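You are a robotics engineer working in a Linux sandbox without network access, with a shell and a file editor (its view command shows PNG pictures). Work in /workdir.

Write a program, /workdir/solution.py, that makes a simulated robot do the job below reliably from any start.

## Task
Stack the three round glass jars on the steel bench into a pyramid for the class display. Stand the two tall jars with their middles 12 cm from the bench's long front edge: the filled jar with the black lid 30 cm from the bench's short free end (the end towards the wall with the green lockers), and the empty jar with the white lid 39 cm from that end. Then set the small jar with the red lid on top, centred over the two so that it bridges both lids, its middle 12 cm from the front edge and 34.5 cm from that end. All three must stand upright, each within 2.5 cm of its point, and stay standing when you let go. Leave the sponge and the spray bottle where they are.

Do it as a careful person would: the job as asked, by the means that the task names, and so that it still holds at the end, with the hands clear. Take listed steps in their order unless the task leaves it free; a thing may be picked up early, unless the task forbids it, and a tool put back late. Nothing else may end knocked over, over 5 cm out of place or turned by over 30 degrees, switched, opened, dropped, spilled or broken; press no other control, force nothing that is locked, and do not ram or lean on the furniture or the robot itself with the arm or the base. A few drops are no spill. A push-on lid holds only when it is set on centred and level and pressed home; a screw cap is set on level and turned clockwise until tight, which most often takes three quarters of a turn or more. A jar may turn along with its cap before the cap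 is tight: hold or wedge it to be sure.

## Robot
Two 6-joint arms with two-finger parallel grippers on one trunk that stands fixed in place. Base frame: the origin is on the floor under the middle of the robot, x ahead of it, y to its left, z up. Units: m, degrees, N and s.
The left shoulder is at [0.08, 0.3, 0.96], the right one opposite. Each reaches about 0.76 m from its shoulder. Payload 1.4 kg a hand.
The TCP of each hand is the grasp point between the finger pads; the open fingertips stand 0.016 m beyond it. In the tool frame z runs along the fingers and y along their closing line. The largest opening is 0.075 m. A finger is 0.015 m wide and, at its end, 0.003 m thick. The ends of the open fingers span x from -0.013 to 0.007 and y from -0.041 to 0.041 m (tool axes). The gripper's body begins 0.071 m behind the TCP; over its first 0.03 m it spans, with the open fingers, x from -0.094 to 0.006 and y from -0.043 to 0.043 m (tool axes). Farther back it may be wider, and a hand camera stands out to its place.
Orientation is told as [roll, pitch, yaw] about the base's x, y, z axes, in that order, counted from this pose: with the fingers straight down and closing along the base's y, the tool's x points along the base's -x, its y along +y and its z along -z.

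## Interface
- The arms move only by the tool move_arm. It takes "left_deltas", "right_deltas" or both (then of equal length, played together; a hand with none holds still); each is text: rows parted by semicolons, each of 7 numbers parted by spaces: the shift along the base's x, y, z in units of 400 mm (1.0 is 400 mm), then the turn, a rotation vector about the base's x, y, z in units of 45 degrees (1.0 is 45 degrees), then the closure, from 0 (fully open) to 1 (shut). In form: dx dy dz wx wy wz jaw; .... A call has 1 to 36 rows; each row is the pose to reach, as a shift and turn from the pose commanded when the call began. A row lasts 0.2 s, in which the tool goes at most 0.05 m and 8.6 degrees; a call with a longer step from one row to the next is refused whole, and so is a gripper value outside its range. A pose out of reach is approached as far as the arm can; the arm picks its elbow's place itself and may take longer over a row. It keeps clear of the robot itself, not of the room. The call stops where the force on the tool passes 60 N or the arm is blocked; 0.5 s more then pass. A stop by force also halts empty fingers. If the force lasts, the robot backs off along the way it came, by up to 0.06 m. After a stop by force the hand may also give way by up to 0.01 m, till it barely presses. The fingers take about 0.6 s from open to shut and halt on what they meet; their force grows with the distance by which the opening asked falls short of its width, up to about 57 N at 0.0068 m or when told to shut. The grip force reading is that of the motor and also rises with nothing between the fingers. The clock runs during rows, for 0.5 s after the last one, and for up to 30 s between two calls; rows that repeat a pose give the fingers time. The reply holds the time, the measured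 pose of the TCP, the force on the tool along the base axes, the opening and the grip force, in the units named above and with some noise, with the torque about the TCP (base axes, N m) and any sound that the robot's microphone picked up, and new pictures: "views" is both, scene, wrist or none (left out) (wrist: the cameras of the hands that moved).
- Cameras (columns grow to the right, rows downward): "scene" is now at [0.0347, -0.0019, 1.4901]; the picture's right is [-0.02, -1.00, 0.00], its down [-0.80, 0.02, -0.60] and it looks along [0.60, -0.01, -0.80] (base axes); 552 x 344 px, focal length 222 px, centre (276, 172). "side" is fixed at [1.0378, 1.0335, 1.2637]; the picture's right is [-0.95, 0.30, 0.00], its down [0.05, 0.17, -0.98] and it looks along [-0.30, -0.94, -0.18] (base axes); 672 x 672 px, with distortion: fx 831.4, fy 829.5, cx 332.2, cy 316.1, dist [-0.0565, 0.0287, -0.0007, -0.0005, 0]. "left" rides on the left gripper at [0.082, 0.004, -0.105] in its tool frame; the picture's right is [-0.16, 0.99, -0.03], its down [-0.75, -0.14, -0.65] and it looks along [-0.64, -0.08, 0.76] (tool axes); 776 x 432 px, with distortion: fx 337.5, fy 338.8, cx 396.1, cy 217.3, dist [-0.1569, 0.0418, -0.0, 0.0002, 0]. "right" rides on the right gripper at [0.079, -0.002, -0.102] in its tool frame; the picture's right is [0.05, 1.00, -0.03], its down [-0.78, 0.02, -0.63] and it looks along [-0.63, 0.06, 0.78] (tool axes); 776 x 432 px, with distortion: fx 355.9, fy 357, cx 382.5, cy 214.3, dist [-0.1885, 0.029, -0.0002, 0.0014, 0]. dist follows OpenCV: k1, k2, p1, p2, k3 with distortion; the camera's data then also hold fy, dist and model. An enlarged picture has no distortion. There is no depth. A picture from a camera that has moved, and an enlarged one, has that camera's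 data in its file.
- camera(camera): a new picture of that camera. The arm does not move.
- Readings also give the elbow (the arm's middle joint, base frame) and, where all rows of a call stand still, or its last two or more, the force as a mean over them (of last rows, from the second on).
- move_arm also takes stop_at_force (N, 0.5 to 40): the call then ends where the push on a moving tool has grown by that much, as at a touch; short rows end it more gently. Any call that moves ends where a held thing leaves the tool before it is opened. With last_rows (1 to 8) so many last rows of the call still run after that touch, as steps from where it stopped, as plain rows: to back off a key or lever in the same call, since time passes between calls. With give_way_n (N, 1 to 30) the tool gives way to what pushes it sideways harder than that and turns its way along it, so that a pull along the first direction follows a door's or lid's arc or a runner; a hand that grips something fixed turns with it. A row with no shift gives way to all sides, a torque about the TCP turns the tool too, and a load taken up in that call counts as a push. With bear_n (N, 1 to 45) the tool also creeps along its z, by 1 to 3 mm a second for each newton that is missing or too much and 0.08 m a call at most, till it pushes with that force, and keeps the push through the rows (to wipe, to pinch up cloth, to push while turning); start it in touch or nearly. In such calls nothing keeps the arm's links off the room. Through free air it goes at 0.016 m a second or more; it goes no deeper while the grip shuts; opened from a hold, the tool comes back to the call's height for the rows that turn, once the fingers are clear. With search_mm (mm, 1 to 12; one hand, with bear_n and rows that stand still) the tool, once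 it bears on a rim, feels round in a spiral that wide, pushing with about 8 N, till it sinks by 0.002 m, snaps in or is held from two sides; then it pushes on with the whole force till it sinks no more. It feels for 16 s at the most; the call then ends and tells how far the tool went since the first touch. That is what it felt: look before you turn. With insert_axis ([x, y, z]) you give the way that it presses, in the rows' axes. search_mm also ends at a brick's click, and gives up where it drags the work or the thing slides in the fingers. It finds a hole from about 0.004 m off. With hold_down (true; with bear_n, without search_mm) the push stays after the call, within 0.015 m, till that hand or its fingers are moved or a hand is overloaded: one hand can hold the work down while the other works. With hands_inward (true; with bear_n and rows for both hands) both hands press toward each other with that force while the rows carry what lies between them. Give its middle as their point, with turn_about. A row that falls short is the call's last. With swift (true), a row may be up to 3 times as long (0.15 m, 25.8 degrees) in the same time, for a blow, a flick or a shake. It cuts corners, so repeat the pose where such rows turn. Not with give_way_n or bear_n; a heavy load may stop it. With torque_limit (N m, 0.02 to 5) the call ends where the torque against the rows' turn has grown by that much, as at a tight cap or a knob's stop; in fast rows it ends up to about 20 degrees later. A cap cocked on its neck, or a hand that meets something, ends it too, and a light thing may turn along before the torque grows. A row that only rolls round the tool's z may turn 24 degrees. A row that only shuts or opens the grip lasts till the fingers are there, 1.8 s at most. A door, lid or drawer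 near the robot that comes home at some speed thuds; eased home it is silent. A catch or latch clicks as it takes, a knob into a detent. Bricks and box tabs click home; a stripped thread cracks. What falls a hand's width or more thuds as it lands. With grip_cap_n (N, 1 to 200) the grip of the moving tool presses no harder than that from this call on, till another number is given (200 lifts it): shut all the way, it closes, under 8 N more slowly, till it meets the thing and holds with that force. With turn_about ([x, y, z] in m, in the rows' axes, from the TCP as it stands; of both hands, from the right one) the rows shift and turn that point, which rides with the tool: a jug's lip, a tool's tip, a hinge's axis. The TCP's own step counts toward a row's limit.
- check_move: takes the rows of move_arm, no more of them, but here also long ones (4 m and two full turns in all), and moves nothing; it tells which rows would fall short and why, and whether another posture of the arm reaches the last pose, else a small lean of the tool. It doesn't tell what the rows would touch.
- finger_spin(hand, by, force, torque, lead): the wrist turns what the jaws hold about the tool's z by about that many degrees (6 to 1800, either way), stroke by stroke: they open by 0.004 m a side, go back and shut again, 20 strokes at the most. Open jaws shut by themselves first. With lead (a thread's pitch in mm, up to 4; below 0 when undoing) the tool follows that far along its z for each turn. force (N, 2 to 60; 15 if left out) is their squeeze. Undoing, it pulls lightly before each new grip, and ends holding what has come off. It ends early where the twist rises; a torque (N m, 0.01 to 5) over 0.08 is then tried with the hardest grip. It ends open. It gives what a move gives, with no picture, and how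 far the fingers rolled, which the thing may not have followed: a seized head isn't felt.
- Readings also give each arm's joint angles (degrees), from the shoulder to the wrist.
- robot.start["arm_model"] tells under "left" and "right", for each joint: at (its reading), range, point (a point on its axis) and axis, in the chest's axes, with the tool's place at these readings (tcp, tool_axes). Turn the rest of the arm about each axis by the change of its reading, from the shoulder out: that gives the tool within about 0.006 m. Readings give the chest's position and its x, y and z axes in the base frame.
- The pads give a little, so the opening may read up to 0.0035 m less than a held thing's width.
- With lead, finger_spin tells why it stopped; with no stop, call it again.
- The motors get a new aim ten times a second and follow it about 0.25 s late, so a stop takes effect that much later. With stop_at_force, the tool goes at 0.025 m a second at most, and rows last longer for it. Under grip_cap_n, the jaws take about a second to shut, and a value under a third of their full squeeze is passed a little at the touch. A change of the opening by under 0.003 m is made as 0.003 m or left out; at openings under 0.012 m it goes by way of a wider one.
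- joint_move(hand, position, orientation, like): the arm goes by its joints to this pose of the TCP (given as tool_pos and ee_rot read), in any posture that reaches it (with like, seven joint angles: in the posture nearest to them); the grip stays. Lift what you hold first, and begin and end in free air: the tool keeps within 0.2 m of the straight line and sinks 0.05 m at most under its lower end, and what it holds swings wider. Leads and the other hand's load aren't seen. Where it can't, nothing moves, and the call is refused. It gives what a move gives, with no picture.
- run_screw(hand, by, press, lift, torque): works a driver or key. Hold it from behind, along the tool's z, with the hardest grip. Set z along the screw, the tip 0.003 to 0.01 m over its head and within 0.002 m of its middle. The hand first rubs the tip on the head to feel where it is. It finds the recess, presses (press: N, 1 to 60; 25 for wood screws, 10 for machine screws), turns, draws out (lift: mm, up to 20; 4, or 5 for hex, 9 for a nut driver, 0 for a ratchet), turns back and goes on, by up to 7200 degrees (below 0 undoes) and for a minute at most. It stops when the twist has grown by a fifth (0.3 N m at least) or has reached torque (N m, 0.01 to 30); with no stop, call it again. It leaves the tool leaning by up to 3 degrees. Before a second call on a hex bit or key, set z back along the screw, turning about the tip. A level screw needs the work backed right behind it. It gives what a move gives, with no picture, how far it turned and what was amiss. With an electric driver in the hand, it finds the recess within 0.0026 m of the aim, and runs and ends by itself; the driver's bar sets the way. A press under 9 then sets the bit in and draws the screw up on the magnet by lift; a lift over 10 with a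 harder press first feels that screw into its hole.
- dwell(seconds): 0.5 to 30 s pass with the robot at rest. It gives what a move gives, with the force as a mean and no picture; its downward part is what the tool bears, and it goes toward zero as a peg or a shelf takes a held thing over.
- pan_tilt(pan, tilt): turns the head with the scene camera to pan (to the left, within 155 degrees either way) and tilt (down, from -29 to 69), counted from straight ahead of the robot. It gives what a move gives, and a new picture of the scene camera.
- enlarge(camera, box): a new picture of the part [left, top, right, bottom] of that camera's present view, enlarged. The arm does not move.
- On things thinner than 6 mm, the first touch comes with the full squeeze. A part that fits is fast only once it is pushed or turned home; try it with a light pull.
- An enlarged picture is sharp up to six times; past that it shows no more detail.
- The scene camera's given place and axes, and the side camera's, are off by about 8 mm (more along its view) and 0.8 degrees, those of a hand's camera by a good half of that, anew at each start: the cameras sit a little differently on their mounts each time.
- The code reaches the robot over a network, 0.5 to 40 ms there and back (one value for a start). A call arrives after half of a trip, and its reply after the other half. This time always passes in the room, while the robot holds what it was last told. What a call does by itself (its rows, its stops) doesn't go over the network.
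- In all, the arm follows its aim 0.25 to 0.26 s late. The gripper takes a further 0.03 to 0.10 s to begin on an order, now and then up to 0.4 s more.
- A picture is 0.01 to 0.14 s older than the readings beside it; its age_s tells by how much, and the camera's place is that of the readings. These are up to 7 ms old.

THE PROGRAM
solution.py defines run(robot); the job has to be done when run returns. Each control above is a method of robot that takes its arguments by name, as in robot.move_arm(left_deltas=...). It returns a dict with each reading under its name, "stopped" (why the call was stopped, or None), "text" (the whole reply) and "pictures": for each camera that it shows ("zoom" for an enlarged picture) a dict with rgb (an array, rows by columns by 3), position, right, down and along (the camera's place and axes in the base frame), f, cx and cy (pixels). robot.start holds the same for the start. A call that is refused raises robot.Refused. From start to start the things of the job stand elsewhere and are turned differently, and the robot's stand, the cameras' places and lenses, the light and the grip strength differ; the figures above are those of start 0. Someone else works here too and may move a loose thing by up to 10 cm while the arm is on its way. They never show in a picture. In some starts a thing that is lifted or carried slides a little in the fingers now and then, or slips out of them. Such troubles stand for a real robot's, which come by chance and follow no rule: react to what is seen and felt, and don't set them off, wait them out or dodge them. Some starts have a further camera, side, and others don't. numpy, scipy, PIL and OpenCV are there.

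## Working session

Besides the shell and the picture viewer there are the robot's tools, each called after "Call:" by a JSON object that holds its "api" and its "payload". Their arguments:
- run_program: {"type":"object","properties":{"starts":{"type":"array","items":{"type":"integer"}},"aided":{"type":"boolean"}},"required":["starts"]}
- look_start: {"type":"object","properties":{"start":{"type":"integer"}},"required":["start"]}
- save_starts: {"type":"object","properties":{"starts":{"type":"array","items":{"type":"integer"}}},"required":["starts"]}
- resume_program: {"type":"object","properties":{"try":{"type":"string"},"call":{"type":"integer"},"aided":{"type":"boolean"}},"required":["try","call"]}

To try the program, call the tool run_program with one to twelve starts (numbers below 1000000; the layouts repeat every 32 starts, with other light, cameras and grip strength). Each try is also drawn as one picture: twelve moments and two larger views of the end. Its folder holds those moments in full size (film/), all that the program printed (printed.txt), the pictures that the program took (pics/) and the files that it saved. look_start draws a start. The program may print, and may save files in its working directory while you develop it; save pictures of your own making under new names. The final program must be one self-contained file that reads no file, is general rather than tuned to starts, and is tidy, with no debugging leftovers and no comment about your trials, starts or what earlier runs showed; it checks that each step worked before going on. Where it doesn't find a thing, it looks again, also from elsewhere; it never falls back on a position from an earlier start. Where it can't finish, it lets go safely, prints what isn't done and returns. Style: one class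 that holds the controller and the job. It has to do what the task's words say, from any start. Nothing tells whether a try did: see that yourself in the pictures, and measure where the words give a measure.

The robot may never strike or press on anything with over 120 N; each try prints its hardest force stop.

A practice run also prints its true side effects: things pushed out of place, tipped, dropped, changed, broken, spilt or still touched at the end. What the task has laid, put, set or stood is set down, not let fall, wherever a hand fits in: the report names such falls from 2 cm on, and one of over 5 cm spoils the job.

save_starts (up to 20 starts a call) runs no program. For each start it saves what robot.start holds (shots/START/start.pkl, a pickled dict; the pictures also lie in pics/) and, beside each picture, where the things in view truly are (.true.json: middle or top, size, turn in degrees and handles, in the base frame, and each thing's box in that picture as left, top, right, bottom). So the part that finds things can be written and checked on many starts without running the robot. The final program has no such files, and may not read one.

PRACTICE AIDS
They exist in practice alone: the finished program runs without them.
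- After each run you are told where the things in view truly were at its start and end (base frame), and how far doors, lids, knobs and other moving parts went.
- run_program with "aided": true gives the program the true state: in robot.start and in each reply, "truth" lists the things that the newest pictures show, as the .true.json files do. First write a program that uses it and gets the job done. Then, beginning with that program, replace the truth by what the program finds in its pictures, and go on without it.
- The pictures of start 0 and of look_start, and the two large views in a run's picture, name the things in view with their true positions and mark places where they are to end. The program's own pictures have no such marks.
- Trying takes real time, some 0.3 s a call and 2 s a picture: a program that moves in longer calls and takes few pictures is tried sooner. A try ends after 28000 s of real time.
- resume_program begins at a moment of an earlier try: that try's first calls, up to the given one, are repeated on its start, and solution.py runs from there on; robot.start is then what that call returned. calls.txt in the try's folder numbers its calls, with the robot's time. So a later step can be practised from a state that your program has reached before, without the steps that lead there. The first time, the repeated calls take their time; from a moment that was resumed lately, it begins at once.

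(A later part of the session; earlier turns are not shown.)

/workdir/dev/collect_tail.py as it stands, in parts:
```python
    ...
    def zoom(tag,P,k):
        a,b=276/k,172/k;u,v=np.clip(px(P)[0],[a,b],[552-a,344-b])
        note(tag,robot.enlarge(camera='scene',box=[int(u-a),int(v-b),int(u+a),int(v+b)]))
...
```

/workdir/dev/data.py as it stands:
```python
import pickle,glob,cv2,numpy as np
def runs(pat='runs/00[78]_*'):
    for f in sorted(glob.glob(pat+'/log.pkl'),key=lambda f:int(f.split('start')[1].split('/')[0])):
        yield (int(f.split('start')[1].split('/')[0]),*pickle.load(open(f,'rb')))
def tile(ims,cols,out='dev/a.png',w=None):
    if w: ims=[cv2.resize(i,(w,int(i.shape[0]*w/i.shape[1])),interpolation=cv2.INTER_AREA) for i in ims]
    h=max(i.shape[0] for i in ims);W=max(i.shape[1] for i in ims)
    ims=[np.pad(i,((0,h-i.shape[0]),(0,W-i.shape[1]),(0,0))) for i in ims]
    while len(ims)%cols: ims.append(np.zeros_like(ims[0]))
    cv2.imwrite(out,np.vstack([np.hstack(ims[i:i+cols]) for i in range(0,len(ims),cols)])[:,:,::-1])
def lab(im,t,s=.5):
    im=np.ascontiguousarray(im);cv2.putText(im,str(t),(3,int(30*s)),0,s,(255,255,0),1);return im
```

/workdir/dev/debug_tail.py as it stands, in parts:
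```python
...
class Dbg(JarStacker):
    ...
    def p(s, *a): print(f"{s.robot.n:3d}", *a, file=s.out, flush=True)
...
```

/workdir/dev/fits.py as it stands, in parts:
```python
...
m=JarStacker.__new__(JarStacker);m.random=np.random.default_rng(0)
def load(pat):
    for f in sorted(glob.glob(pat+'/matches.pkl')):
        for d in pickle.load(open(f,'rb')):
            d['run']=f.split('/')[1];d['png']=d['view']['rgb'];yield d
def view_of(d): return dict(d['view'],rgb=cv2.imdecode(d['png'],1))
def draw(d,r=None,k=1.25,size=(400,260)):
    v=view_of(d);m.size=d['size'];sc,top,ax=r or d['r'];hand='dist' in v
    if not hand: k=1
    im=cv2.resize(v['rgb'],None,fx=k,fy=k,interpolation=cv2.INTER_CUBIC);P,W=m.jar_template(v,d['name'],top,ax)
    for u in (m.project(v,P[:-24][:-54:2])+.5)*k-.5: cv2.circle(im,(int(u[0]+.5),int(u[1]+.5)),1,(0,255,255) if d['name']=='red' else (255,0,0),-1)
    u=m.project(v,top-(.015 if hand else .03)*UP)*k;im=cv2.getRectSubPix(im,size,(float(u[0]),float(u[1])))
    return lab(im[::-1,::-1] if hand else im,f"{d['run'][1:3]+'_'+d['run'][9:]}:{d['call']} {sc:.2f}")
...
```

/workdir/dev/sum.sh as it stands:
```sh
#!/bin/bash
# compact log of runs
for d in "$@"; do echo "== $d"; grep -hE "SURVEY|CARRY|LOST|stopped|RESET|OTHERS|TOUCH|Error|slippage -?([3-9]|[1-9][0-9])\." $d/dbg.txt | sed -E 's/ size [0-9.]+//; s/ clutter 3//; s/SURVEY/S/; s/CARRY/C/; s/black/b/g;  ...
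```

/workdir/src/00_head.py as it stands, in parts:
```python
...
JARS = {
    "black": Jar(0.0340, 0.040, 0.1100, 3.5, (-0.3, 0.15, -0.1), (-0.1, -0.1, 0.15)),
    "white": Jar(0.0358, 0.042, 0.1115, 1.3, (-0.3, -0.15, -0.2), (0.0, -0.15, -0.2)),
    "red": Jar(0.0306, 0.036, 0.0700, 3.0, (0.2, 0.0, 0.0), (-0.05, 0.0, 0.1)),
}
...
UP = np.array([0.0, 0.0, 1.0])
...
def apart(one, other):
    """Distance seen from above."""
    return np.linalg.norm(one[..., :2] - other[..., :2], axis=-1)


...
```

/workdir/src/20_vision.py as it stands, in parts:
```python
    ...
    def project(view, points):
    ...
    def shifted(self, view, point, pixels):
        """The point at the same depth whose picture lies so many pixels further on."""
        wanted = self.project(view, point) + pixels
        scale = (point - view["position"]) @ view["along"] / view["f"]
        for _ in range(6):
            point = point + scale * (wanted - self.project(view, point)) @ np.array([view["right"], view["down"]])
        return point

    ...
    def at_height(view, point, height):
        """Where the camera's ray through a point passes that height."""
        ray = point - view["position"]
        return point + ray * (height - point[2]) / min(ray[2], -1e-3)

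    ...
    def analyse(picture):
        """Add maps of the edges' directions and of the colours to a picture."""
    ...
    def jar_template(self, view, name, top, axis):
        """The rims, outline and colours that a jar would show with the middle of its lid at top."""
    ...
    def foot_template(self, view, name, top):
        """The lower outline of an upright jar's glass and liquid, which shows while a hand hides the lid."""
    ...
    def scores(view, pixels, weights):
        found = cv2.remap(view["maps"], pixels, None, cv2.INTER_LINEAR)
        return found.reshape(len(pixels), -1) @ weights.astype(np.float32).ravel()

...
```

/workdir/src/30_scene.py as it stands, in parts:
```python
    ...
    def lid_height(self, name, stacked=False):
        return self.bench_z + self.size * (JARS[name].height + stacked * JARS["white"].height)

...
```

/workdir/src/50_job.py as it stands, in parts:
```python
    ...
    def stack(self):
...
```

Call:
{"api": "run_program", "payload": {"starts": [43,11,6,8,9,12], "aided": true}}

```text
start 43: the program ran to its end; ended at 1016 s after 617 calls; force stops 0; side effects: fixing jar tipped; fixing jar was dropped, not set down; picture: runs/015_start43/film.png
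truly, at the start (base frame, m): specimen jar middle [0.591, -0.149, 0.957], turned -140.0 degrees; fluid worktop top [0.747, -0.096, 0.901], turned -140.0 degrees; screw-top jar middle [0.715, -0.013, 0.956], turned 48.0 degrees; specimen jar middle [0.687, 0.103, 0.937], turned 131.0 degrees; sponge middle [0.361, -0.156, 0.918]; disinfectant bottle middle [0.567, -0.361, 1.039], turned -120.0 degrees; second disinfectant bottle trigger middle [0.585, -0.329, 1.131], turned to -0.0 degrees (shut 0.0, open 20.0)
truly, at the end (base frame, m): specimen jar middle [0.481, -0.029, 0.957], turned -141.0 degrees; fluid worktop top [0.747, -0.096, 0.901], turned -140.0 degrees; screw-top jar middle [0.54, 0.036, 0.956], turned 115.0 degrees; specimen jar middle [0.56, -0.053, 0.937], turned -29.0 degrees; sponge middle [0.361, -0.156, 0.918]; disinfectant bottle middle [0.567, -0.361, 1.039], turned -120.0 degrees; second disinfectant bottle trigger middle [0.585, -0.329, 1.131], turned to -0.0 degrees (shut 0.0, open 20.0)
truly, parts that move: second disinfectant bottle trigger turns from 0 (shut) to 20 (open) degrees: -0 at the start, -0 to -0 on the way, -0 at the end
Not done: the jar with the red lid is not seen standing at its point.

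start 11: the program ran to its end; ended at 716 s after 465 calls; force stops 0; side effects: none; picture: runs/015_start11/film.png
truly, at the start (base frame, m): specimen jar middle [0.591, -0.149, 0.957], turned -140.0 degrees; fluid worktop top [0.747, -0.096, 0.901], turned -140.0 degrees; screw-top jar middle [0.715, -0.013, 0.956], turned 48.0 degrees; specimen jar middle [0.687, 0.103, 0.937], turned 131.0 degrees; sponge middle [0.361, -0.156, 0.918]; disinfectant bottle middle [0.567, -0.361, 1.039], turned -120.0 degrees; second disinfectant bottle trigger middle [0.585, -0.329, 1.131], turned to -0.0 degrees (shut 0.0, open 20.0)
truly, at the end (base frame, m): specimen jar middle [0.478, -0.028, 0.957], turned -133.0 degrees; fluid worktop top [0.747, -0.096, 0.901], turned -140.0 degrees; screw-top jar middle [0.56, 0.04, 0.956], turned 83.0 degrees; specimen jar middle [0.513, 0.004, 1.05], turned 123.0 degrees; sponge middle [0.361, -0.156, 0.918]; disinfectant bottle middle [0.567, -0.361, 1.039], turned -120.0 degrees; second disinfectant bottle trigger middle [0.585, -0.329, 1.131], turned to -0.0 degrees (shut 0.0, open 20.0)
truly, parts that move: second disinfectant bottle trigger turns from 0 (shut) to 20 (open) degrees: -0 at the start, -0 to -0 on the way, -0 at the end
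Not done: the jar with the white lid is not seen standing at its point.

start 6: the program ran to its end; ended at 194 s after 154 calls; force stops 0; side effects: none; picture: runs/015_start6/film.png
truly, at the start (base frame, m): specimen jar middle [0.683, -0.15, 0.954], turned 178.0 degrees; fluid worktop top [0.722, 0.121, 0.898], turned -87.0 degrees; screw-top jar middle [0.65, 0.127, 0.953], turned -87.0 degrees; specimen jar middle [0.53, 0.182, 0.933], turned 61.0 degrees; sponge middle [0.542, -0.201, 0.914]; lid middle [0.65, 0.127, 1.003], turned -87.0 degrees; fluid cupboard left door middle [0.403, 0.331, 0.486], turned to 0.0 degrees (shut 0.0, open 100.0)
truly, at the end (base frame, m): specimen jar middle [0.511, -0.044, 0.954], turned -178.0 degrees; fluid worktop top [0.722, 0.121, 0.898], turned -87.0 degrees; screw-top jar middle [0.504, 0.043, 0.953], turned -92.0 degrees; specimen jar middle [0.508, 0.0, 1.046], turned 54.0 degrees; fluid pump outlet valve middle [0.551, 0.636, 1.121], turned to -0.0 degrees (shut 0.0, open 90.0); sponge middle [0.542, -0.201, 0.914]
truly, parts that move: fluid cupboard left door turns from 0 (shut) to 100 (open) degrees: 0 at the start, 0 to 0 on the way, 0 at the end; fluid pump outlet valve turns from 0 (shut) to 90 (open) degrees: -0 at the start, -0 to -0 on the way, -0 at the end; second disinfectant bottle trigger turns from 0 (shut) to 20 (open) degrees: -0 at the start, -0 to -0 on the way, -0 at the end
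The pyramid stands.

start 8: the program ran to its end; ended at 174 s after 136 calls; force stops 0; side effects: none; picture: runs/015_start8/film.png
truly, at the start (base frame, m): specimen jar middle [0.675, -0.222, 0.943], turned -81.0 degrees; fluid worktop top [0.734, -0.071, 0.888], turned -92.0 degrees; screw-top jar middle [0.665, -0.059, 0.942], turned -92.0 degrees; specimen jar middle [0.529, 0.033, 0.923], turned -52.0 degrees; sponge middle [0.52, -0.371, 0.904]; glycerol bottle middle [0.549, -0.357, 0.606], turned -44.0 degrees; fluid pump switch middle [0.543, 0.606, 0.963], turned to -24.0 degrees (shut -24.0, open 24.0); fluid pump outlet valve middle [0.611, 0.448, 1.108], turned to -0.0 degrees (shut 0.0, open 90.0); fluid cupboard right door middle [0.388, -0.286, 0.483], turned to 9.9 degrees (shut 0.0, open 100.0); phenoxy mix bottle middle [0.605, -0.223, 0.606], turned -72.0 degrees; fluid cupboard left door middle [0.44, 0.162, 0.483], turned to 0.0 degrees (shut 0.0, open 100.0); lid middle [0.665, -0.059, 0.992], turned -92.0 degrees
truly, at the end (base frame, m): specimen jar middle [0.511, -0.214, 0.943], turned -82.0 degrees; fluid worktop top [0.734, -0.071, 0.888], turned -92.0 degrees; screw-top jar middle [0.517, -0.12, 0.942], turned -103.0 degrees; specimen jar middle [0.515, -0.169, 1.034], turned -58.0 degrees; sponge middle [0.52, -0.371, 0.904]; fluid pump outlet valve middle [0.611, 0.448, 1.108], turned to -0.0 degrees (shut 0.0, open 90.0); fluid pump switch middle [0.543, 0.606, 0.963], turned to -24.0 degrees (shut -24.0, open 24.0); lid middle [0.517, -0.12, 0.992], turned -103.0 degrees
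truly, parts that move: fluid pump switch turns from -24 (shut) to 24 (open) degrees: -24 at the start, -24 to -24 on the way, -24 at the end; fluid pump outlet valve turns from 0 (shut) to 90 (open) degrees: -0 at the start, -0 to -0 on the way, -0 at the end; fluid cupboard right door turns from 0 (shut) to 100 (open) degrees: 9.9 at the start, 9.9 to 9.9 on the way, 9.9 at the end; fluid cupboard left door turns from 0 (shut) to 100 (open) degrees: 0 at the start, 0 to 0 on the way, 0 at the end; second disinfectant bottle trigger turns from 0 (shut) to 20 (open) degrees: -0 at the start, -0 to -0 on the way, -0 at the end
The pyramid stands.

start 9: the program ran to its end; ended at 247 s after 201 calls; force stops 0; side effects: none; picture: runs/015_start9/film.png
truly, at the start (base frame, m): specimen jar middle [0.686, 0.007, 0.932], turned 100.0 degrees; fluid worktop top [0.76, 0.149, 0.878], turned -84.0 degrees; screw-top jar middle [0.657, 0.147, 0.931], turned 89.0 degrees; specimen jar middle [0.533, 0.224, 0.912], turned 51.0 degrees; sponge middle [0.582, -0.208, 0.894]; lid middle [0.657, 0.147, 0.981], turned 89.0 degrees; fluid cupboard left door middle [0.391, 0.336, 0.473], turned to 11.5 degrees (shut 0.0, open 100.0); wetting fluid bottle middle [0.602, 0.294, 0.595], turned -117.0 degrees; wetting fluid bottle middle [0.537, 0.495, 0.595], turned -17.0 degrees
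truly, at the end (base frame, m): specimen jar middle [0.562, -0.025, 0.932], turned 94.0 degrees; fluid worktop top [0.76, 0.149, 0.878], turned -84.0 degrees; screw-top jar middle [0.55, 0.064, 0.931], turned 82.0 degrees; specimen jar middle [0.56, 0.018, 1.023], turned 38.0 degrees; fluid pump outlet valve middle [0.563, 0.646, 1.097], turned to -0.0 degrees (shut 0.0, open 90.0)
truly, parts that move: fluid cupboard left door turns from 0 (shut) to 100 (open) degrees: 11.5 at the start, 11.5 to 11.5 on the way, 11.5 at the end; fluid pump outlet valve turns from 0 (shut) to 90 (open) degrees: -0 at the start, -0 to -0 on the way, -0 at the end; second disinfectant bottle trigger turns from 0 (shut) to 20 (open) degrees: -0 at the start, -0 to -0 on the way, -0 at the end
The pyramid stands.

start 12: the program ran to its end; ended at 178 s after 146 calls; force stops 0; side effects: none; picture: runs/015_start12/film.png
truly, at the start (base frame, m): specimen jar middle [0.659, -0.085, 0.932], turned 92.0 degrees; fluid worktop top [0.713, 0.16, 0.877], turned -85.0 degrees; screw-top jar middle [0.656, 0.18, 0.931], turned -85.0 degrees; specimen jar middle [0.515, 0.25, 0.912], turned -163.0 degrees; sponge middle [0.537, -0.19, 0.894]; lid middle [0.656, 0.18, 0.981], turned -85.0 degrees; fluid cupboard left door middle [0.394, 0.358, 0.472], turned to 0.0 degrees (shut 0.0, open 100.0)
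truly, at the end (base frame, m): specimen jar middle [0.501, -0.007, 0.932], turned 111.0 degrees; fluid worktop top [0.713, 0.16, 0.877], turned -85.0 degrees; screw-top jar middle [0.501, 0.091, 0.931], turned -96.0 degrees; specimen jar middle [0.5, 0.039, 1.023], turned -175.0 degrees; fluid pump outlet valve middle [0.53, 0.662, 1.097], turned to -0.0 degrees (shut 0.0, open 90.0); lid middle [0.501, 0.091, 0.981], turned -96.0 degrees
truly, parts that move: fluid cupboard left door turns from 0 (shut) to 100 (open) degrees: 0 at the start, 0 to 0 on the way, 0 at the end; fluid pump outlet valve turns from 0 (shut) to 90 (open) degrees: -0 at the start, -0 to -0 on the way, -0 at the end; second disinfectant bottle trigger turns from 0 (shut) to 20 (open) degrees: -0 at the start, -0 to -0 on the way, -0 at the end
The pyramid stands.
```

```bash
cd /workdir && N=46 dev/sum.sh runs/015_start43 runs/015_start11; N=22 dev/sum.sh runs/015_start{6,8,9,12} | sed -E 's/ dip [0-9]+ yaw [^|]*//g'
```

```text
== runs/015_start43
 12 S t9 b 306,286 r 537,154 w 485,261| 12 C b to 298,120 right cost 0.3 dip 38 yaw [18, 24]| 42 TOUCH 0.40 0,6| 52 TOUCH 0.37 1,-0| 61 S t75 b 301,118 r 537,154 w 486,261| 61 C w to 395,120 right cost 20.8 dip 14 yaw [24, 72]| 90 TOUCH 0.39 3,-1| 99 S t126 b 300,119 r 537,154 w 393,120| 99 C r to 346,119 left cost 2.4 dip 26 yaw [-24, -30]|111 S t143 b 300,119 r 537,154 w 393,120|111 C r to 346,119 left cost 4.1 dip 26 yaw [-24, -18]|143 TOUCH 0.28 0,0|164 S t196 b 252,103 r 361,137 LYING -176 w 531,66|164 C b to 298,120 left cost 0.4 dip 38 yaw [-42, -42]|196 TOUCH 0.46 1,3|248 S t350 b 300,122 w 531,66|248 C w to 394,120 left cost 0.7 dip 34 yaw [-24, -42]|278 TOUCH 0.39 3,20|289 TOUCH 0.47 -2,0|338 S t515 b 300,122 w 386,109|338 C w to 394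,120 left cost 3.8 dip 22 yaw [-42, -48]|373 TOUCH 0.41 5,17|383 TOUCH 0.46 -2,-1|432 S t681 b 300,122 w 386,107|432 C w to 394,120 left cost 3.9 dip 18 yaw [-42, -48]|468 TOUCH 0.40 6,14|478 TOUCH 0.47 0,0|527 S t839 b 300,122 w 387,108|527 C w to 394,120 left cost 2.8 dip 18 yaw [-42, -48]|558 TOUCH 0.39 6,15|568 TOUCH 0.38 -2,1|617 S t990 b 300,122 w 385,110
== runs/015_start11
 8 S t9 b 304,284 r 538,154 w 485,261| 8 C b to 298,120 right cost 0.3 dip 38 yaw [18, 24]| 20 S t29 b 304,284 r 538,154 w 486,261| 20 C b to 298,120 right cost 0.3 dip 38 yaw [18, 24]| 50 TOUCH 0.42 5,5| 60 TOUCH 0.44 1,-0| 69 S t87 b 298,117 r 538,154 w 486,261| 69 C w to 392,120 right cost 29.0 dip 14 yaw [30, 66]|100 TOUCH 0.37 4,-4|109 S t140 b 294,118 r 538,154 w 390,114|109 C r to 342,116 left cost 3.8 dip 26 yaw [-24, -36]|121 S t157 b 294,118 r 538,154 w 390,114|121 C r to 342,116 left cost 4.4 dip 26 yaw [-24, -30]|158 TOUCH 0.40 -11,-2|169 TOUCH 0.33 0,0|205 S t259 b 294,118 r 340,119^ w 764,20 LYING 38|205 C r to 319,264 right cost 0.8 dip 34 yaw [30, 24]|234 TOUCH 0.53 -3,2|244 S t344 b 294,118 r 321,268 w 393,119|244 C r to 344,119 right cost 0.9 dip 34 yaw [24, 30]|273 TOUCH 0.41 5,0|322 S t468 b 294,118 r 343,117^ w 914,25 LYING 37|322 C r to 357,257 right cost 0.8 dip 34 yaw [30, 24]|351 TOUCH 0.35 8,8|362 TOUCH 0.30 0,0|372 S t554 b 294,118 r 353,253 w 395,119|372 C r to 345,119 right cost 0.8 dip 34 yaw [24, 30]|402 TOUCH 0.42 7,0|412 TOUCH 0.42 -1,-1|465 S t686 b 294,118 r 339,115^
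== runs/015_start6
 8 S t9 b 184,284 r 519,156 w 458,269| 8 C b to 298,120 right cost 0.5| 20 S t30 b 184,283 r 519,156 w 458,269| 20 C b to 298,120 right cost 0.6| 50 TOUCH 0.54 -1,4| 59 S t80 b 297,124 r 519,156 w 458,269| 59 C w to 391,120 left cost 0.6| 87 TOUCH 0.61 -3,13| 97 TOUCH 0.64 -2,1|106 S t135 b 297,124 r 519,156 w 387,120|106 C r to 342,122 left cost 1.1|135 TOUCH 0.48 5,6|144 TOUCH 0.48 -1,2|154 S t194 b 297,124 r 338,125^ w 383,123
== runs/015_start8
 8 S t9 b 296,285 r 546,132 w 459,270| 8 C b to 298,120 right cost 0.3| 44 TOUCH 0.53 -0,5| 53 S t69 b 299,121 r 546,132 w 459,270| 53 C w to 393,120 right cost 1.0| 85 TOUCH 0.44 -2,6| 94 S t120 b 299,121 r 546,132 w 393,123| 94 C r to 346,122 right cost 1.2|126 TOUCH 0.47 -2,2|136 S t173 b 299,122 r 343,122^ w 393,124
== runs/015_start9
 8 S t9 b 314,250 r 547,124 w 456,238| 8 C b to 298,120 left cost 0.8| 39 TOUCH 0.61 -1,5| 49 S t67 b 296,124 r 547,124 w 456,238| 49 C w to 390,120 left cost 0.4| 86 TOUCH 0.55 0,6| 96 TOUCH 0.53 -1,-0|105 S t128 b 296,124 r 547,124 w 387,118|105 C r to 342,121 left cost 1.1|125 foot 0 stopped in row 6 (left hand): the held thing left the tool|135 S t163 b 296,124 r 507,151 w 387,118|135 C r to 342,121 left cost 1.0|152 foot 0 stopped in row 4 (left hand): the held thing left the tool|161 S t197 b 296,124 r 508,148 w 387,118|161 C r to 342,121 left cost 1.0|191 TOUCH 0.42 -0,5|201 S t246 b 296,124 r 337,125^ w 385,122
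== runs/015_start12
 8 S t9 b 208,264 r 551,150 w 471,282| 8 C b to 298,120 right cost 0.3| 36 TOUCH 0.39 11,27| 47 TOUCH 0.39 1,-2| 56 S t73 b 299,114 r 551,150 w 471,282| 56 C w to 393,120 left cost 0.5| 97 TOUCH 0.62 2,4|106 S t128 b 299,114 r 551,150 w 396,123|106 C r to 347,119 left cost 1.2|136 TOUCH 0.41 -2,-0|146 S t177 b 299,114 r 343,117^ w 396,123
```

```bash
cd /workdir && awk '$1>=111 && $1<=150' runs/015_start43/dbg.txt | grep -E "CARRY|send|slip|TOUCH|^12[0-9] +sight" | cut -c1-125; ls runs/015_start43/pics | awk -F_ '$1>=95 && $1<=125' | paste -sd' '; grep -E "^ *(13[5-9]|14[0-9])\b" runs/015_start43/calls.txt | cut -c1-80 | head -5
```

```text
111 CARRY red to 346,119 left cost 4.1 dip 26 yaw [-24, -18] via 511,117
120   sight 0.59 rel 33.7,-2.0,0.7 shift 11.1,20.5,-30.7 skew [-0.6  6.1] 
122   sight 0.49 rel 17.4,-0.1,1.2 shift 8.9,18.8,-28.9 skew [-0.6  6.1] 
124   sight 0.65 rel -3.0,-1.5,1.1 shift 6.1,17.2,-27.6 skew [-0.6  6.1] 
126   send err 3,0,-1 z 58 load 0.0 felt -0.0 open 61.0 jar-tcp -2,1,29 xy 687,104 foot 0 h 71 
127   send err 2,1,-0 z 60 load 3.0 felt 3.2 open 61.0 jar-tcp -2,-1,29 xy 689,103 foot 0 h 72 
128   send err -4,2,-17 z 72 load 3.0 felt 4.1 open 61.0 jar-tcp -1,1,29 xy 680,106 foot 8 h 76 
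129   send err 2,-3,5 z 94 load 4.1 felt 3.8 open 61.0 jar-tcp -0,1,27 xy 687,101 foot 33 h 72 
130   send err -1,-3,3 z 92 load 4.1 felt 3.8 open 61.0 jar-tcp -11,-2,33 xy 630,109 foot 37 h 72 
131   slippage -0.1 0.51
132   send err -2,-4,-1 z 201 load 4.1 felt 4.2 open 61.0 jar-tcp 3,-2,28 xy 643,108 foot 140 h 73 
133   send err -1,-0,0 z 203 load 4.1 felt 4.2 open 61.0 jar-tcp -13,-11,34 xy 505,-7 foot 146 h 74 
134   slippage -0.1 0.45
135   send err -0,-1,2 z 186 load 4.1 felt 4.0 open 61.0 jar-tcp -14,-12,34 xy 507,-9 foot 128 h 75 
136   send err 1,-0,4 z 183 load 4.1 felt 4.0 open 61.0 jar-tcp -14,-13,34 xy 508,-9 foot 126 h 75 
137   send err -1,-2,3 z 178 load 4.1 felt 3.9 open 61.0 jar-tcp -12,-11,35 xy 508,-9 foot 121 h 75 
138   send err 1,-1,3 z 174 load 4.1 felt 4.1 open 61.0 jar-tcp -14,-13,35 xy 508,-10 foot 117 h 75 
139   send err 1,-0,3 z 170 load 4.1 felt 3.8 open 61.0 jar-tcp -14,-12,35 xy 508,-9 foot 113 h 75 
140   send err 2,-1,6 z 170 load 4.1 felt 3.4 open 61.0 jar-tcp -14,-12,35 xy 509,-10 foot 112 h 76 
141   send err 5,-4,10 z 169 load 4.1 felt 2.3 open 61.0 jar-tcp -14,-12,36 xy 512,-12 foot 112 h 77 
142   send err 3,-2,4 z 169 load 4.1 felt 2.8 open 61.0 jar-tcp -14,-12,36 xy 510,-11 foot 112 h 77 
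143 TOUCH 0.28 0,0
145   send err -0,1,1 z 169 load 0.0 felt 0.2 open 61.0 jar-tcp -14,-12,36 xy 510,-10 foot 112 h 76 
146   send err 1,1,1 z 169 load 0.0 felt 0.1 open 74.9 jar-tcp 94,-6,-48 xy 619,-4 foot -11 h 116 
147   send err 0,-2,1 z 188 load 0.0 felt -0.3 open 74.9 jar-tcp 75,-8,-101 xy 573,2 foot 0 h 71 
095_right.json 095_right.png 096_right.json 096_right.png 098_right.json 098_right.png 099_right.json 099_right.png 100_right.json 100_right.png 101_right.json 101_right.png 103_right.json 103_right.png 104_right.json 104_right.png 105_right.json 105_right.png 106_right.json 106_right.png 107_zoom.json 107_zoom.png 108_right.json 108_right.png 109_right.json 109_right.png 111_right.json 111_right.png 115_scene.json 115_scene.png 116_zoom.json 116_zoom.png 117_zoom.json 117_zoom.png 118_zoom.json 118_zoom.png 121_left.json 121_left.png 124_left.json 124_left.png
135 175.5 s move_arm
136 176.6 s move_arm
137 177.7 s move_arm
138 178.9 s move_arm
139 180.0 s move_arm
```

```bash
cd /workdir && cat > dev/pics.py <<'E'
import sys;sys.path.insert(0,'dev')
from data import *
ims=[]
for a in sys.argv[2:]:
    r,c=a.split(':');f=glob.glob(f"runs/{r.replace('_','_start')}/pics/{int(c):03d}_*.png")[0]
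    im=cv2.imread(f)[...,::-1]
    if 'left' in f or 'right' in f: im=im[::-1,::-1]
    ims.append(lab(cv2.resize(im,(520,310),interpolation=cv2.INTER_AREA),a))
tile(ims,int(sys.argv[1]))
E
ls runs/015_start43/pics | grep -E "zoom.png" | awk -F_ '$1>=140 && $1<=345' | cut -c1-3| paste -sd' ';  ls runs/015_start11/pics | grep -E "zoom.png" | awk -F_ '$1>=170 && $1<=220' | cut -c1-3| paste -sd' '
```

```text
147 168 169 177 178 179 180 181 182 183 184 185 186 187 188 189 190 208 225 233 234 235 236 237 238 239 240 241 242 243 245 246 247 248 249 251 252 253 254 255 256 257 258 259 261 262 263 264 265 267 268 269 270 271 272 273 274 275 277 278 279 280 281 296 313 324 332 333 334 335 336 337 338 339 340 341 343 344 345
182 194 195 203 204 205 206 207 208 209 210 211 212 214 215 216 217 218 219
```

```bash
cd /workdir && python3 dev/pics.py 3 015_43:168 015_43:313 015_43:324 015_43:177 015_11:194 015_11:204
```

```text
(no output)
```

View /workdir/dev/a.png

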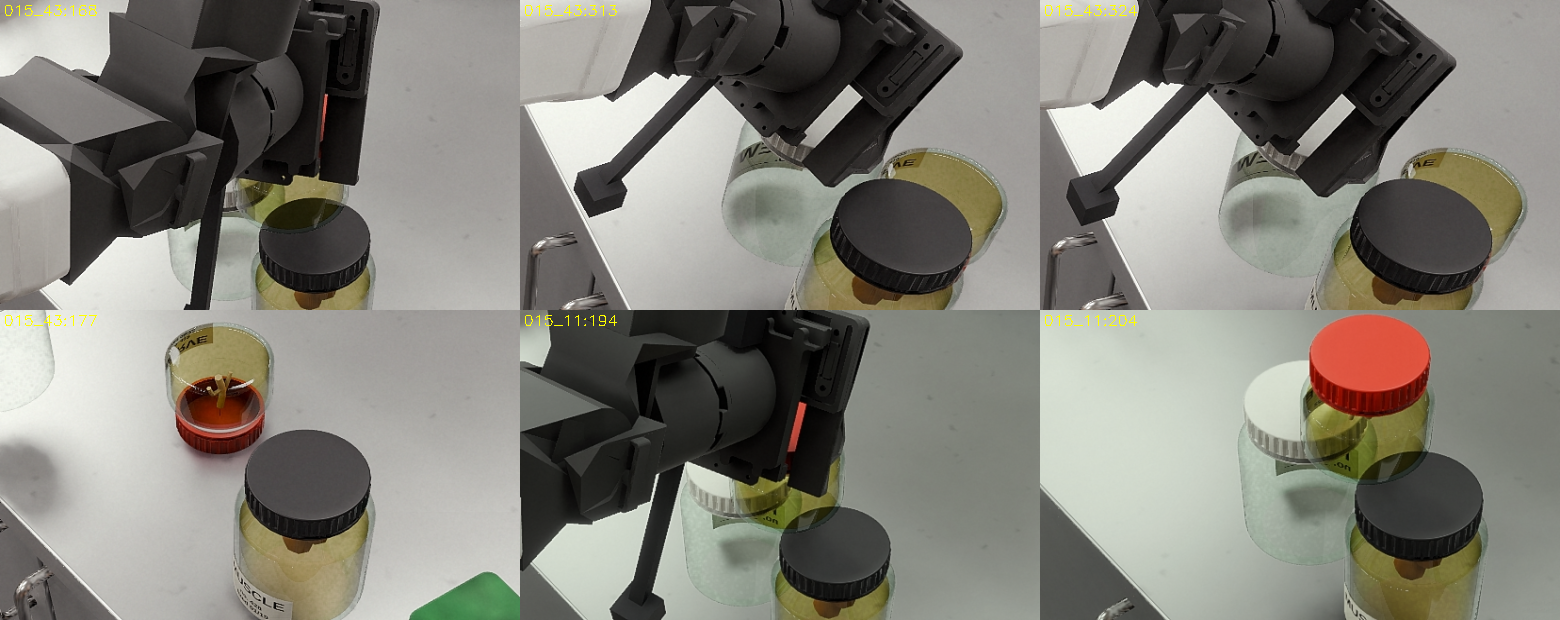

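```bash
cd /workdir && awk '$1>=276 && $1<=293' runs/015_start43/dbg.txt | grep -E "CARRY|send|slip|TOUCH" | cut -c1-125 | sed -n '2,3p;13,20p'; cat > dev/t_foot.py <<'E'
import sys,re,json;sys.path.insert(0,'dev')
from fits import *
def cases(pat):
  for f in sorted(glob.glob(pat+'/dbg.txt')):
    R=f[:-8];calls=[int(l.split()[0]) for l in open(R+'/calls.txt') if 'enlarge' in l];Z=dict(zip(calls,sorted(glob.glob(R+'/pics/*zoom.png'),key=lambda p:int(p.split('/')[-1].split('_')[0]))))
    M=list(load(R))
    for l in open(f):
        c=int(l.split()[0]) if l.split()[0].isdigit() else 0
        if 'CARRY' in l: name=l.split()[2];first=None;c0=c
        g=re.search(r'xy (\S+),(\S+) foot (\S+)',l)
        if g: cur=np.array([float(x) for x in g.groups()])/1e3;first=cur if first is None else first
        if 'TOUCH' in l:
            v=json.load(open(Z[c][:-3]+'json'));v['rgb']=cv2.imread(Z[c])[...,::-1].copy();v=m.analyse(v)
            e=[d for d in M if d['call']<=c0 and d['name']==name and 'dist' not in d['view']][-1];m.size=e['size']
            b=[d for d in M if d['call']>15 and d['name']=='black' and 'dist' not in d['view']][0];m.bench_z=b['guess'][2]-JARS['black'].height*m.size
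            t=m.at_height(v,e['r'][1],m.lid_height(name,first[2]>.05))+cur-first;t[2]=m.lid_height(name,cur[2]>.05)
            yield R[5:8]+'_'+R[14:]+':%d'%c,name,v,t
if __name__=='__main__':
  out=[]
  for tag,name,v,t in cases(sys.argv[1]):
    P,W=m.foot_template(v,name,t);px=v['f']/np.linalg.norm(t-v['position'])
    st=np.arange(-50,51.);sh=np.stack(np.meshgrid(st,st),-1).reshape(-1,1,2).astype(np.float32);S=m.scores(v,m.project(v,P)+sh,W);b=sh[S.argmax(),0]
    o=S[np.linalg.norm(sh[:,0]-b,axis=1)>.006*px].max();e=(m.at_height(v,m.shifted(v,t,b),t[2])-t)*1e3
    out.append(f"{name[0]} {tag[1:]} {S.max():.2f}/{o:.2f} {e[0]:.0f},{e[1]:.0f}")
  print(' | '.join(sorted(out)))
E
python3 dev/t_foot.py 'runs/01[45]*'
```

```text
277   send err 4,-0,5 z 100 load 1.3 felt 0.4 open 72.0 jar-tcp -9,-8,30 xy 555,27 foot 0 h 111 
278 TOUCH 0.39 3,20
288   send err 1,-2,2 z 100 load 0.9 felt 0.4 open 72.0 jar-tcp -8,-7,31 xy 541,39 foot 0 h 111 
289 TOUCH 0.47 -2,0
290   send err 1,-1,1 z 100 load 0.0 felt -0.3 open 72.0 jar-tcp -7,-7,31 xy 543,38 foot 0 h 111 
291   send err 1,-1,1 z 100 load 0.0 felt -0.3 open 74.9 jar-tcp -7,-7,30 xy 543,38 foot 0 h 110 
292   send err -0,-1,1 z 123 load 0.0 felt 0.0 open 74.9 jar-tcp 10,-24,6 xy 540,38 foot 0 h 110 
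b 14_10:34 0.45/0.19 0,3 | b 14_15:39 0.43/0.25 2,-2 | b 14_17:58 0.56/0.26 3,-4 | b 14_43:37 0.40/0.29 1,-4 | b 14_7:51 0.64/0.28 2,3 | b 15_11:50 0.43/0.28 5,-0 | b 15_11:60 0.44/0.29 4,0 | b 15_12:36 0.40/0.22 16,5 | b 15_12:47 0.38/0.18 15,4 | b 15_43:196 0.47/0.30 1,-2 | b 15_43:42 0.41/0.32 -2,-3 | b 15_43:52 0.41/0.30 -2,-4 | b 15_6:50 0.53/0.25 5,-5 | b 15_8:44 0.54/0.30 2,2 | b 15_9:39 0.62/0.22 3,-1 | r 14_10:110 0.52/0.21 -4,0 | r 14_15:144 0.51/0.24 2,1 | r 14_17:143 0.46/0.26 9,2 | r 14_7:121 0.48/0.22 -3,-1 | r 15_11:158 0.36/0.26 -3,3 | r 15_11:169 0.35/0.20 -3,3 | r 15_11:234 0.53/0.23 -1,-3 | r 15_11:273 0.40/0.31 3,1 | r 15_11:351 0.35/0.23 10,-1 | r 15_11:362 0.29/0.19 10,-1 | r 15_11:402 0.41/0.30 2,2 | r 15_11:412 0.42/0.27 2,2 | r 15_12:136 0.43/0.23 -0,2 | r 15_43:143 0.26/0.26 7,1 | r 15_6:135 0.48/0.21 6,2 | r 15_6:144 0.46/0.21 5,2 | r 15_8:126 0.48/0.21 -3,0 | r 15_9:191 0.44/0.17 1,-1 | w 14_10:76 0.52/0.24 7,3 | w 14_15:80 0.38/0.18 2,-0 | w 14_17:109 0.50/0.23 6,-1 | w 14_7:87 0.56/0.29 0,3 | w 15_11:100 0.35/0.18 7,2 | w 15_12:97 0.59/0.32 4,1 | w 15_43:278 0.38/0.18 20,-5 | w 15_43:289 0.48/0.26 19,-4 | w 15_43:373 0.42/0.17 13,-6 | w 15_43:383 0.45/0.24 12,-6 | w 15_43:468 0.40/0.17 12,-5 | w 15_43:478 0.45/0.18 11,-4 | w 15_43:558 0.39/0.17 10,-6 | w 15_43:568 0.38/0.18 11,-6 | w 15_43:90 0.37/0.17 7,1 | w 15_6:87 0.62/0.32 8,-0 | w 15_6:97 0.63/0.31 8,-1 | w 15_8:85 0.45/0.18 3,1 | w 15_9:86 0.52/0.25 2,-2 | w 15_9:96 0.53/0.24 2,-2
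```

```bash
cd /workdir && cat > dev/t_head.py <<'E'
import sys,re;sys.path.insert(0,'dev')
from fits import *
def surveys(pat):
  for f in sorted(glob.glob(pat+'/dbg.txt')):
    R=f[:-8];M=[d for d in load(R) if 'dist' not in d['view'] and d['a'][0]>.02 and d['truth']];L=open(f).read().split('\n')
    touch={int(l.split()[0]) for l in L if 'TOUCH' in l}
    for d in M:
        t=d['truth'];d['true']=np.array([*t['centre'][:2],t['foot_top_z'][1]])
    yield R,[d for d in M if apart(d['true'],d['guess'])<.04 and d['call'] not in touch and d['a'][-1:][0] is not None]
if __name__=='__main__':
  bad=[]
  for R,M in surveys(sys.argv[1]):
    for d in M: d['e']=(m.at_height(d['view'],d['r'][1],d['true'][2])-d['true'])[:2]*1e3
    base=np.median([d['e'] for d in M if d['name']!='white'],0)
    print(R[6:8]+'_'+R[14:],base.round(),' '.join('%.0f,%.0f(%.0f)'%(*(d['e']-base),d['r'][0]*100) for d in M if d['name']=='white')[:170])
    bad+=[(np.linalg.norm(d['e']-base),d) for d in M if d['r'][0]>.3]
  tile([draw(d,size=(200,240)) for _,d in sorted(bad,key=lambda b:-b[0])[:16]],8)
E
python3 dev/t_head.py 'runs/01[345]*'
```

```text
13_1 [6. 2.] 7,0(62) 7,0(62) 4,1(60) 5,1(59)
13_11 [ 14. -25.] 9,-3(64) 9,-3(65) 9,-3(65) 1,2(49) 1,2(49) 1,2(50) 1,2(50) 1,2(50) 1,2(50) 1,2(50) 1,2(50) 1,2(50) 1,2(50) 1,2(50) 1,2(50) 1,2(50) 1,2(50) 1,2(50) 1,2(50) 1,2(50) 1,2(50)
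13_3 [-10.  -7.] 3,0(61) 3,-0(60) 3,-0(60) 3,0(60) 3,-0(61) 4,1(62) 4,-0(61) 5,-0(64)
13_4 [ 3. -7.] 6,1(60) 6,1(59) 3,2(59) 3,1(52)
14_10 [ 4. -3.] 6,-1(52) 4,1(63) 5,0(62)
14_15 [1. 1.] 2,2(59) 2,2(59) 3,0(63) 3,0(64) 2,0(62)
14_17 [-21.   0.] -2,2(56) -2,2(57) -2,2(57) -2,2(57) 4,-0(56) 3,-0(57)
14_43 [  1. -12.] 8,-0(56) 8,-0(56) 8,-0(56) 8,-0(56) 8,-0(55) 8,-0(56) 8,-0(56) 8,-0(55) 8,-0(56) 8,-0(55) 8,-0(55) 8,-0(55) 8,-0(56) 8,-0(56) 8,-0(57) 8,-0(56) 8,-0(55) 8,-0(56) 8,-0(55)
14_7 [-2.  4.] 7,-0(61) 7,-1(60) 7,-1(60) 5,1(58) 5,1(52)
15_11 [  9. -24.] 13,-5(64) 13,-5(65) 6,0(55) 6,1(54) 7,-0(23) -2,0(17) 6,0(50) 6,0(18) -2,-0(16) 12,1(23) 7,-0(50) 7,0(20) -30,-7(10) 13,1(25) 13,1(25)
15_12 [-12.   1.] 1,-1(63) 1,-1(61) 4,1(63) 4,0(56)
15_43 [ -0. -11.] 9,-2(56) 9,-2(57) 5,-1(42) 5,-1(41) 2,2(62) 2,2(62) 4,-1(44) 5,-1(40) 4,-0(43) 5,-1(40)
15_6 [-27.  13.] -3,-1(61) -3,-1(63) -3,-1(63) 6,-1(61) 6,-1(63)
15_8 [-1. -7.] 6,-0(61) 6,-0(61) 4,-1(61) 3,-1(64)
15_9 [7. 6.] 6,4(60) 6,4(59) 4,1(63) 4,1(64) 4,1(64) 2,0(67)
```

View /workdir/dev/a.png

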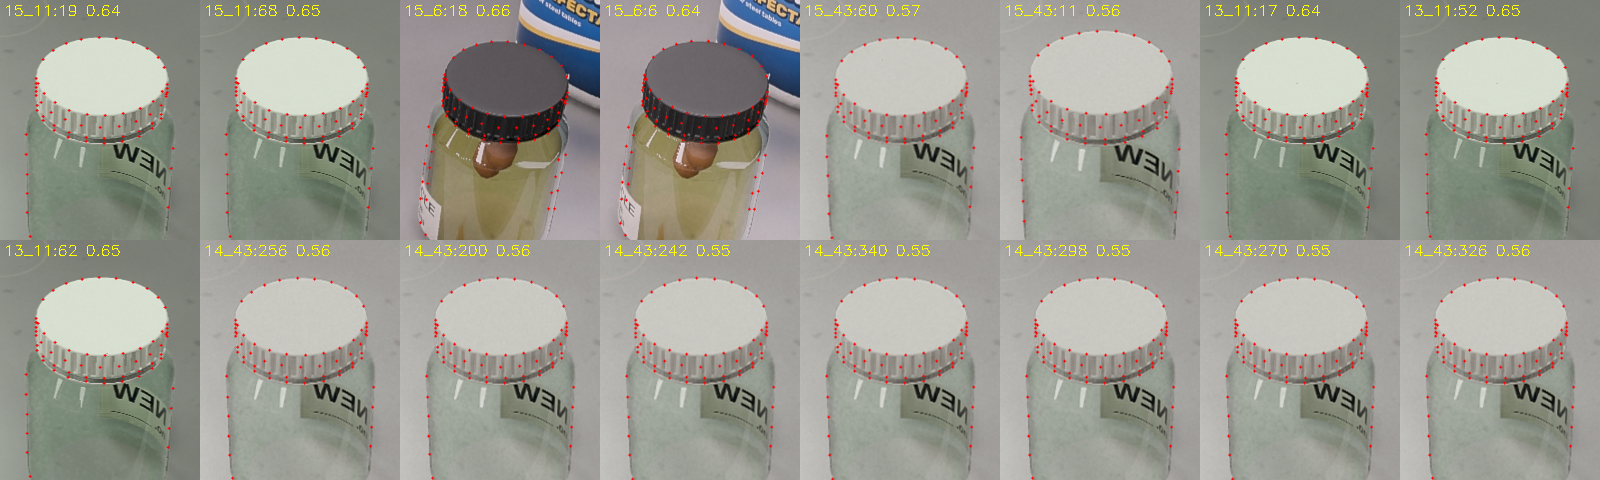

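```bash
cd /workdir && python3 - <<'E'
import sys; sys.path.insert(0,'dev'); from ed import sub
sub('dev/t_foot.py',"            yield R","""            a=[d for d in M if d['call']>c and d['name']==name and 'dist' not in d['view'] and d['a'][0]>.02][0]
            if a['r'][0]>.36 and apart(np.array(a['truth']['centre']),cur)<.01: t=m.at_height(v,a['r'][1],t[2]);t[:2]+=cur[:2]-a['truth']['centre'][:2]
            yield R""")
sub('dev/t_foot.py',"  out=[]\n","  out=[];ims=[]\n")
sub('dev/t_foot.py',"  print(' | '","""    im=cv2.resize(v['rgb'],None,fx=2,fy=2,interpolation=cv2.INTER_CUBIC)
    for u in (m.project(v,P[:58:2])+.5)*2: cv2.circle(im,(int(u[0]),int(u[1])),1,(255,0,0),-1);u=u+2*b;cv2.circle(im,(int(u[0]),int(u[1])),1,(0,0,255),-1)
    u=m.project(v,P).mean(0)*2;ims.append((np.hypot(*e[:2])+10*(S.max()<.3),lab(cv2.getRectSubPix(im,(320,240),(float(u[0]),float(u[1]))),tag)))
  tile([i for _,i in sorted(ims,key=lambda x:-x[0])[:10]],5)
  print(' | '""")
sub('dev/t_foot.py','{name[0]} {tag[1:]} {S.max():.2f}/{o:.2f} {e[0]:.0f},{e[1]:.0f}','{name[0]}{tag[4:].split(":")[0]} {S.max()*100:.0f}/{o*100:.0f} {e[0]:.0f},{e[1]:.0f}'.replace('":"',"':'"))
E
python3 dev/t_foot.py 'runs/01[45]*'
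```

```text
b10 43/20 -1,1 | b11 43/27 3,-2 | b11 44/30 3,-1 | b12 37/17 13,3 | b12 40/22 16,5 | b15 44/25 3,-1 | b17 53/26 -1,-1 | b43 40/29 -0,-3 | b43 40/32 -0,-2 | b43 41/29 -1,-3 | b43 46/30 1,-2 | b6 52/24 -1,1 | b7 61/27 1,1 | b8 57/31 1,-0 | b9 63/23 2,-0 | r10 48/20 2,1 | r11 29/19 7,2 | r11 33/22 4,0 | r11 35/24 7,2 | r11 36/26 -3,3 | r11 40/29 5,-0 | r11 40/32 5,-1 | r11 42/30 4,-0 | r11 51/23 -6,-1 | r12 41/24 1,2 | r15 50/24 1,1 | r17 46/26 0,2 | r43 26/26 7,1 | r6 48/20 0,2 | r6 51/22 0,2 | r7 49/21 2,2 | r8 46/22 1,0 | r9 44/16 2,2 | w10 53/25 2,1 | w11 35/18 6,0 | w12 60/31 2,0 | w15 37/18 3,0 | w17 52/23 -0,-1 | w43 38/17 11,-4 | w43 38/17 6,1 | w43 38/18 20,-5 | w43 39/17 10,-6 | w43 40/17 12,-5 | w43 42/17 13,-6 | w43 45/23 11,-4 | w43 46/18 12,-4 | w43 48/26 12,-5 | w6 62/32 8,-0 | w6 65/28 0,0 | w7 55/29 1,1 | w8 43/17 4,-0 | w9 52/24 2,1 | w9 55/25 2,0
```

View /workdir/dev/a.png

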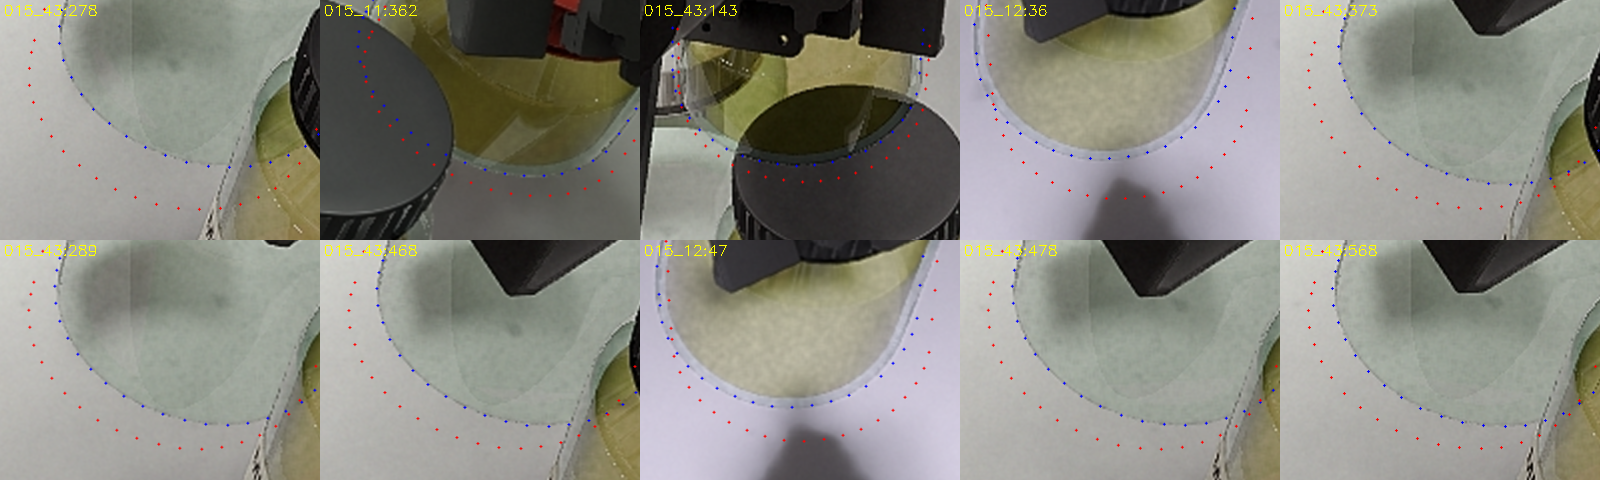

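```bash
cd /workdir && python3 - <<'E'
import sys;sys.path.insert(0,'dev')
from t_foot import *
ims=[]
for R,c in (('runs/015_start43',289),('runs/015_start12',47)):
    tag,name,v,t=[x for x in cases(R) if x[0].endswith(':%d'%c)][0]
    a=[d for d in load(R) if d['call']>c and d['name']==name and 'dist' not in d['view'] and d['a'][0]>.02][0];w=view_of(a)
    k=v['f']/w['f'];im=cv2.warpAffine(w['rgb'],np.array([[k,0,v['cx']-k*w['cx']],[0,k,v['cy']-k*w['cy']]]),v['rgb'].shape[1::-1])
    print(v['position'],w['position'],v['along'],w['along'])
    for i in (v['rgb'].copy(),im):
        for u in m.project(v,m.jar_template(v,name,t,UP)[0][:100:2])+.5: cv2.circle(i,(int(u[0]),int(u[1])),1,(255,0,0),-1)
        ims.append(i[:,90:470])
tile(ims,4)
E
awk '$1>=24 && $1<=50' runs/015_start12/dbg.txt | grep -E "send" | cut -c1-125 | sed -n '1,4p;19,23p'
```

```text
[0.0344 0.0375 1.5017] [ 0.0377 -0.      1.494 ] [ 0.6409  0.2992 -0.7069] [ 6.421e-01 -4.000e-04 -7.666e-01]
[3.7900e-02 1.0000e-04 1.4942e+00] [3.7800e-02 1.0000e-04 1.4942e+00] [ 0.6435  0.0008 -0.7655] [ 0.6435  0.0008 -0.7654]
 24   send err 1,1,-0 z 98 load 3.5 felt 3.9 open 69.2 jar-tcp -2,2,21 xy 659,-84 foot 0 h 111 
 25   send err -8,-5,-23 z 105 load 3.5 felt 7.1 open 68.4 jar-tcp -2,5,20 xy 650,-87 foot -1 h 117 
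 26   send err 1,3,-3 z 125 load 7.1 felt 7.2 open 67.3 jar-tcp 3,5,25 xy 664,-80 foot 12 h 129 
 27   send err 3,-1,1 z 129 load 7.1 felt 6.9 open 67.3 jar-tcp 2,7,26 xy 665,-81 foot 16 h 130 
 44   send err 3,-0,4 z 106 load 6.6 felt 6.0 open 67.3 jar-tcp 2,9,29 xy 494,-12 foot -4 h 131 
 45   send err 3,2,8 z 106 load 6.6 felt 5.4 open 67.3 jar-tcp 3,7,30 xy 496,-11 foot -4 h 132 
 46   send err 2,0,3 z 106 load 6.6 felt 6.0 open 67.3 jar-tcp 1,9,29 xy 493,-11 foot -4 h 131 
 48   send err -1,0,-0 z 105 load 0.0 felt 0.4 open 67.3 jar-tcp 2,8,31 xy 493,-12 foot -4 h 131 
 49   send err -1,0,-0 z 105 load 0.0 felt 0.4 open 75.1 jar-tcp 10,13,14 xy 501,-7 foot 0 h 110 
```

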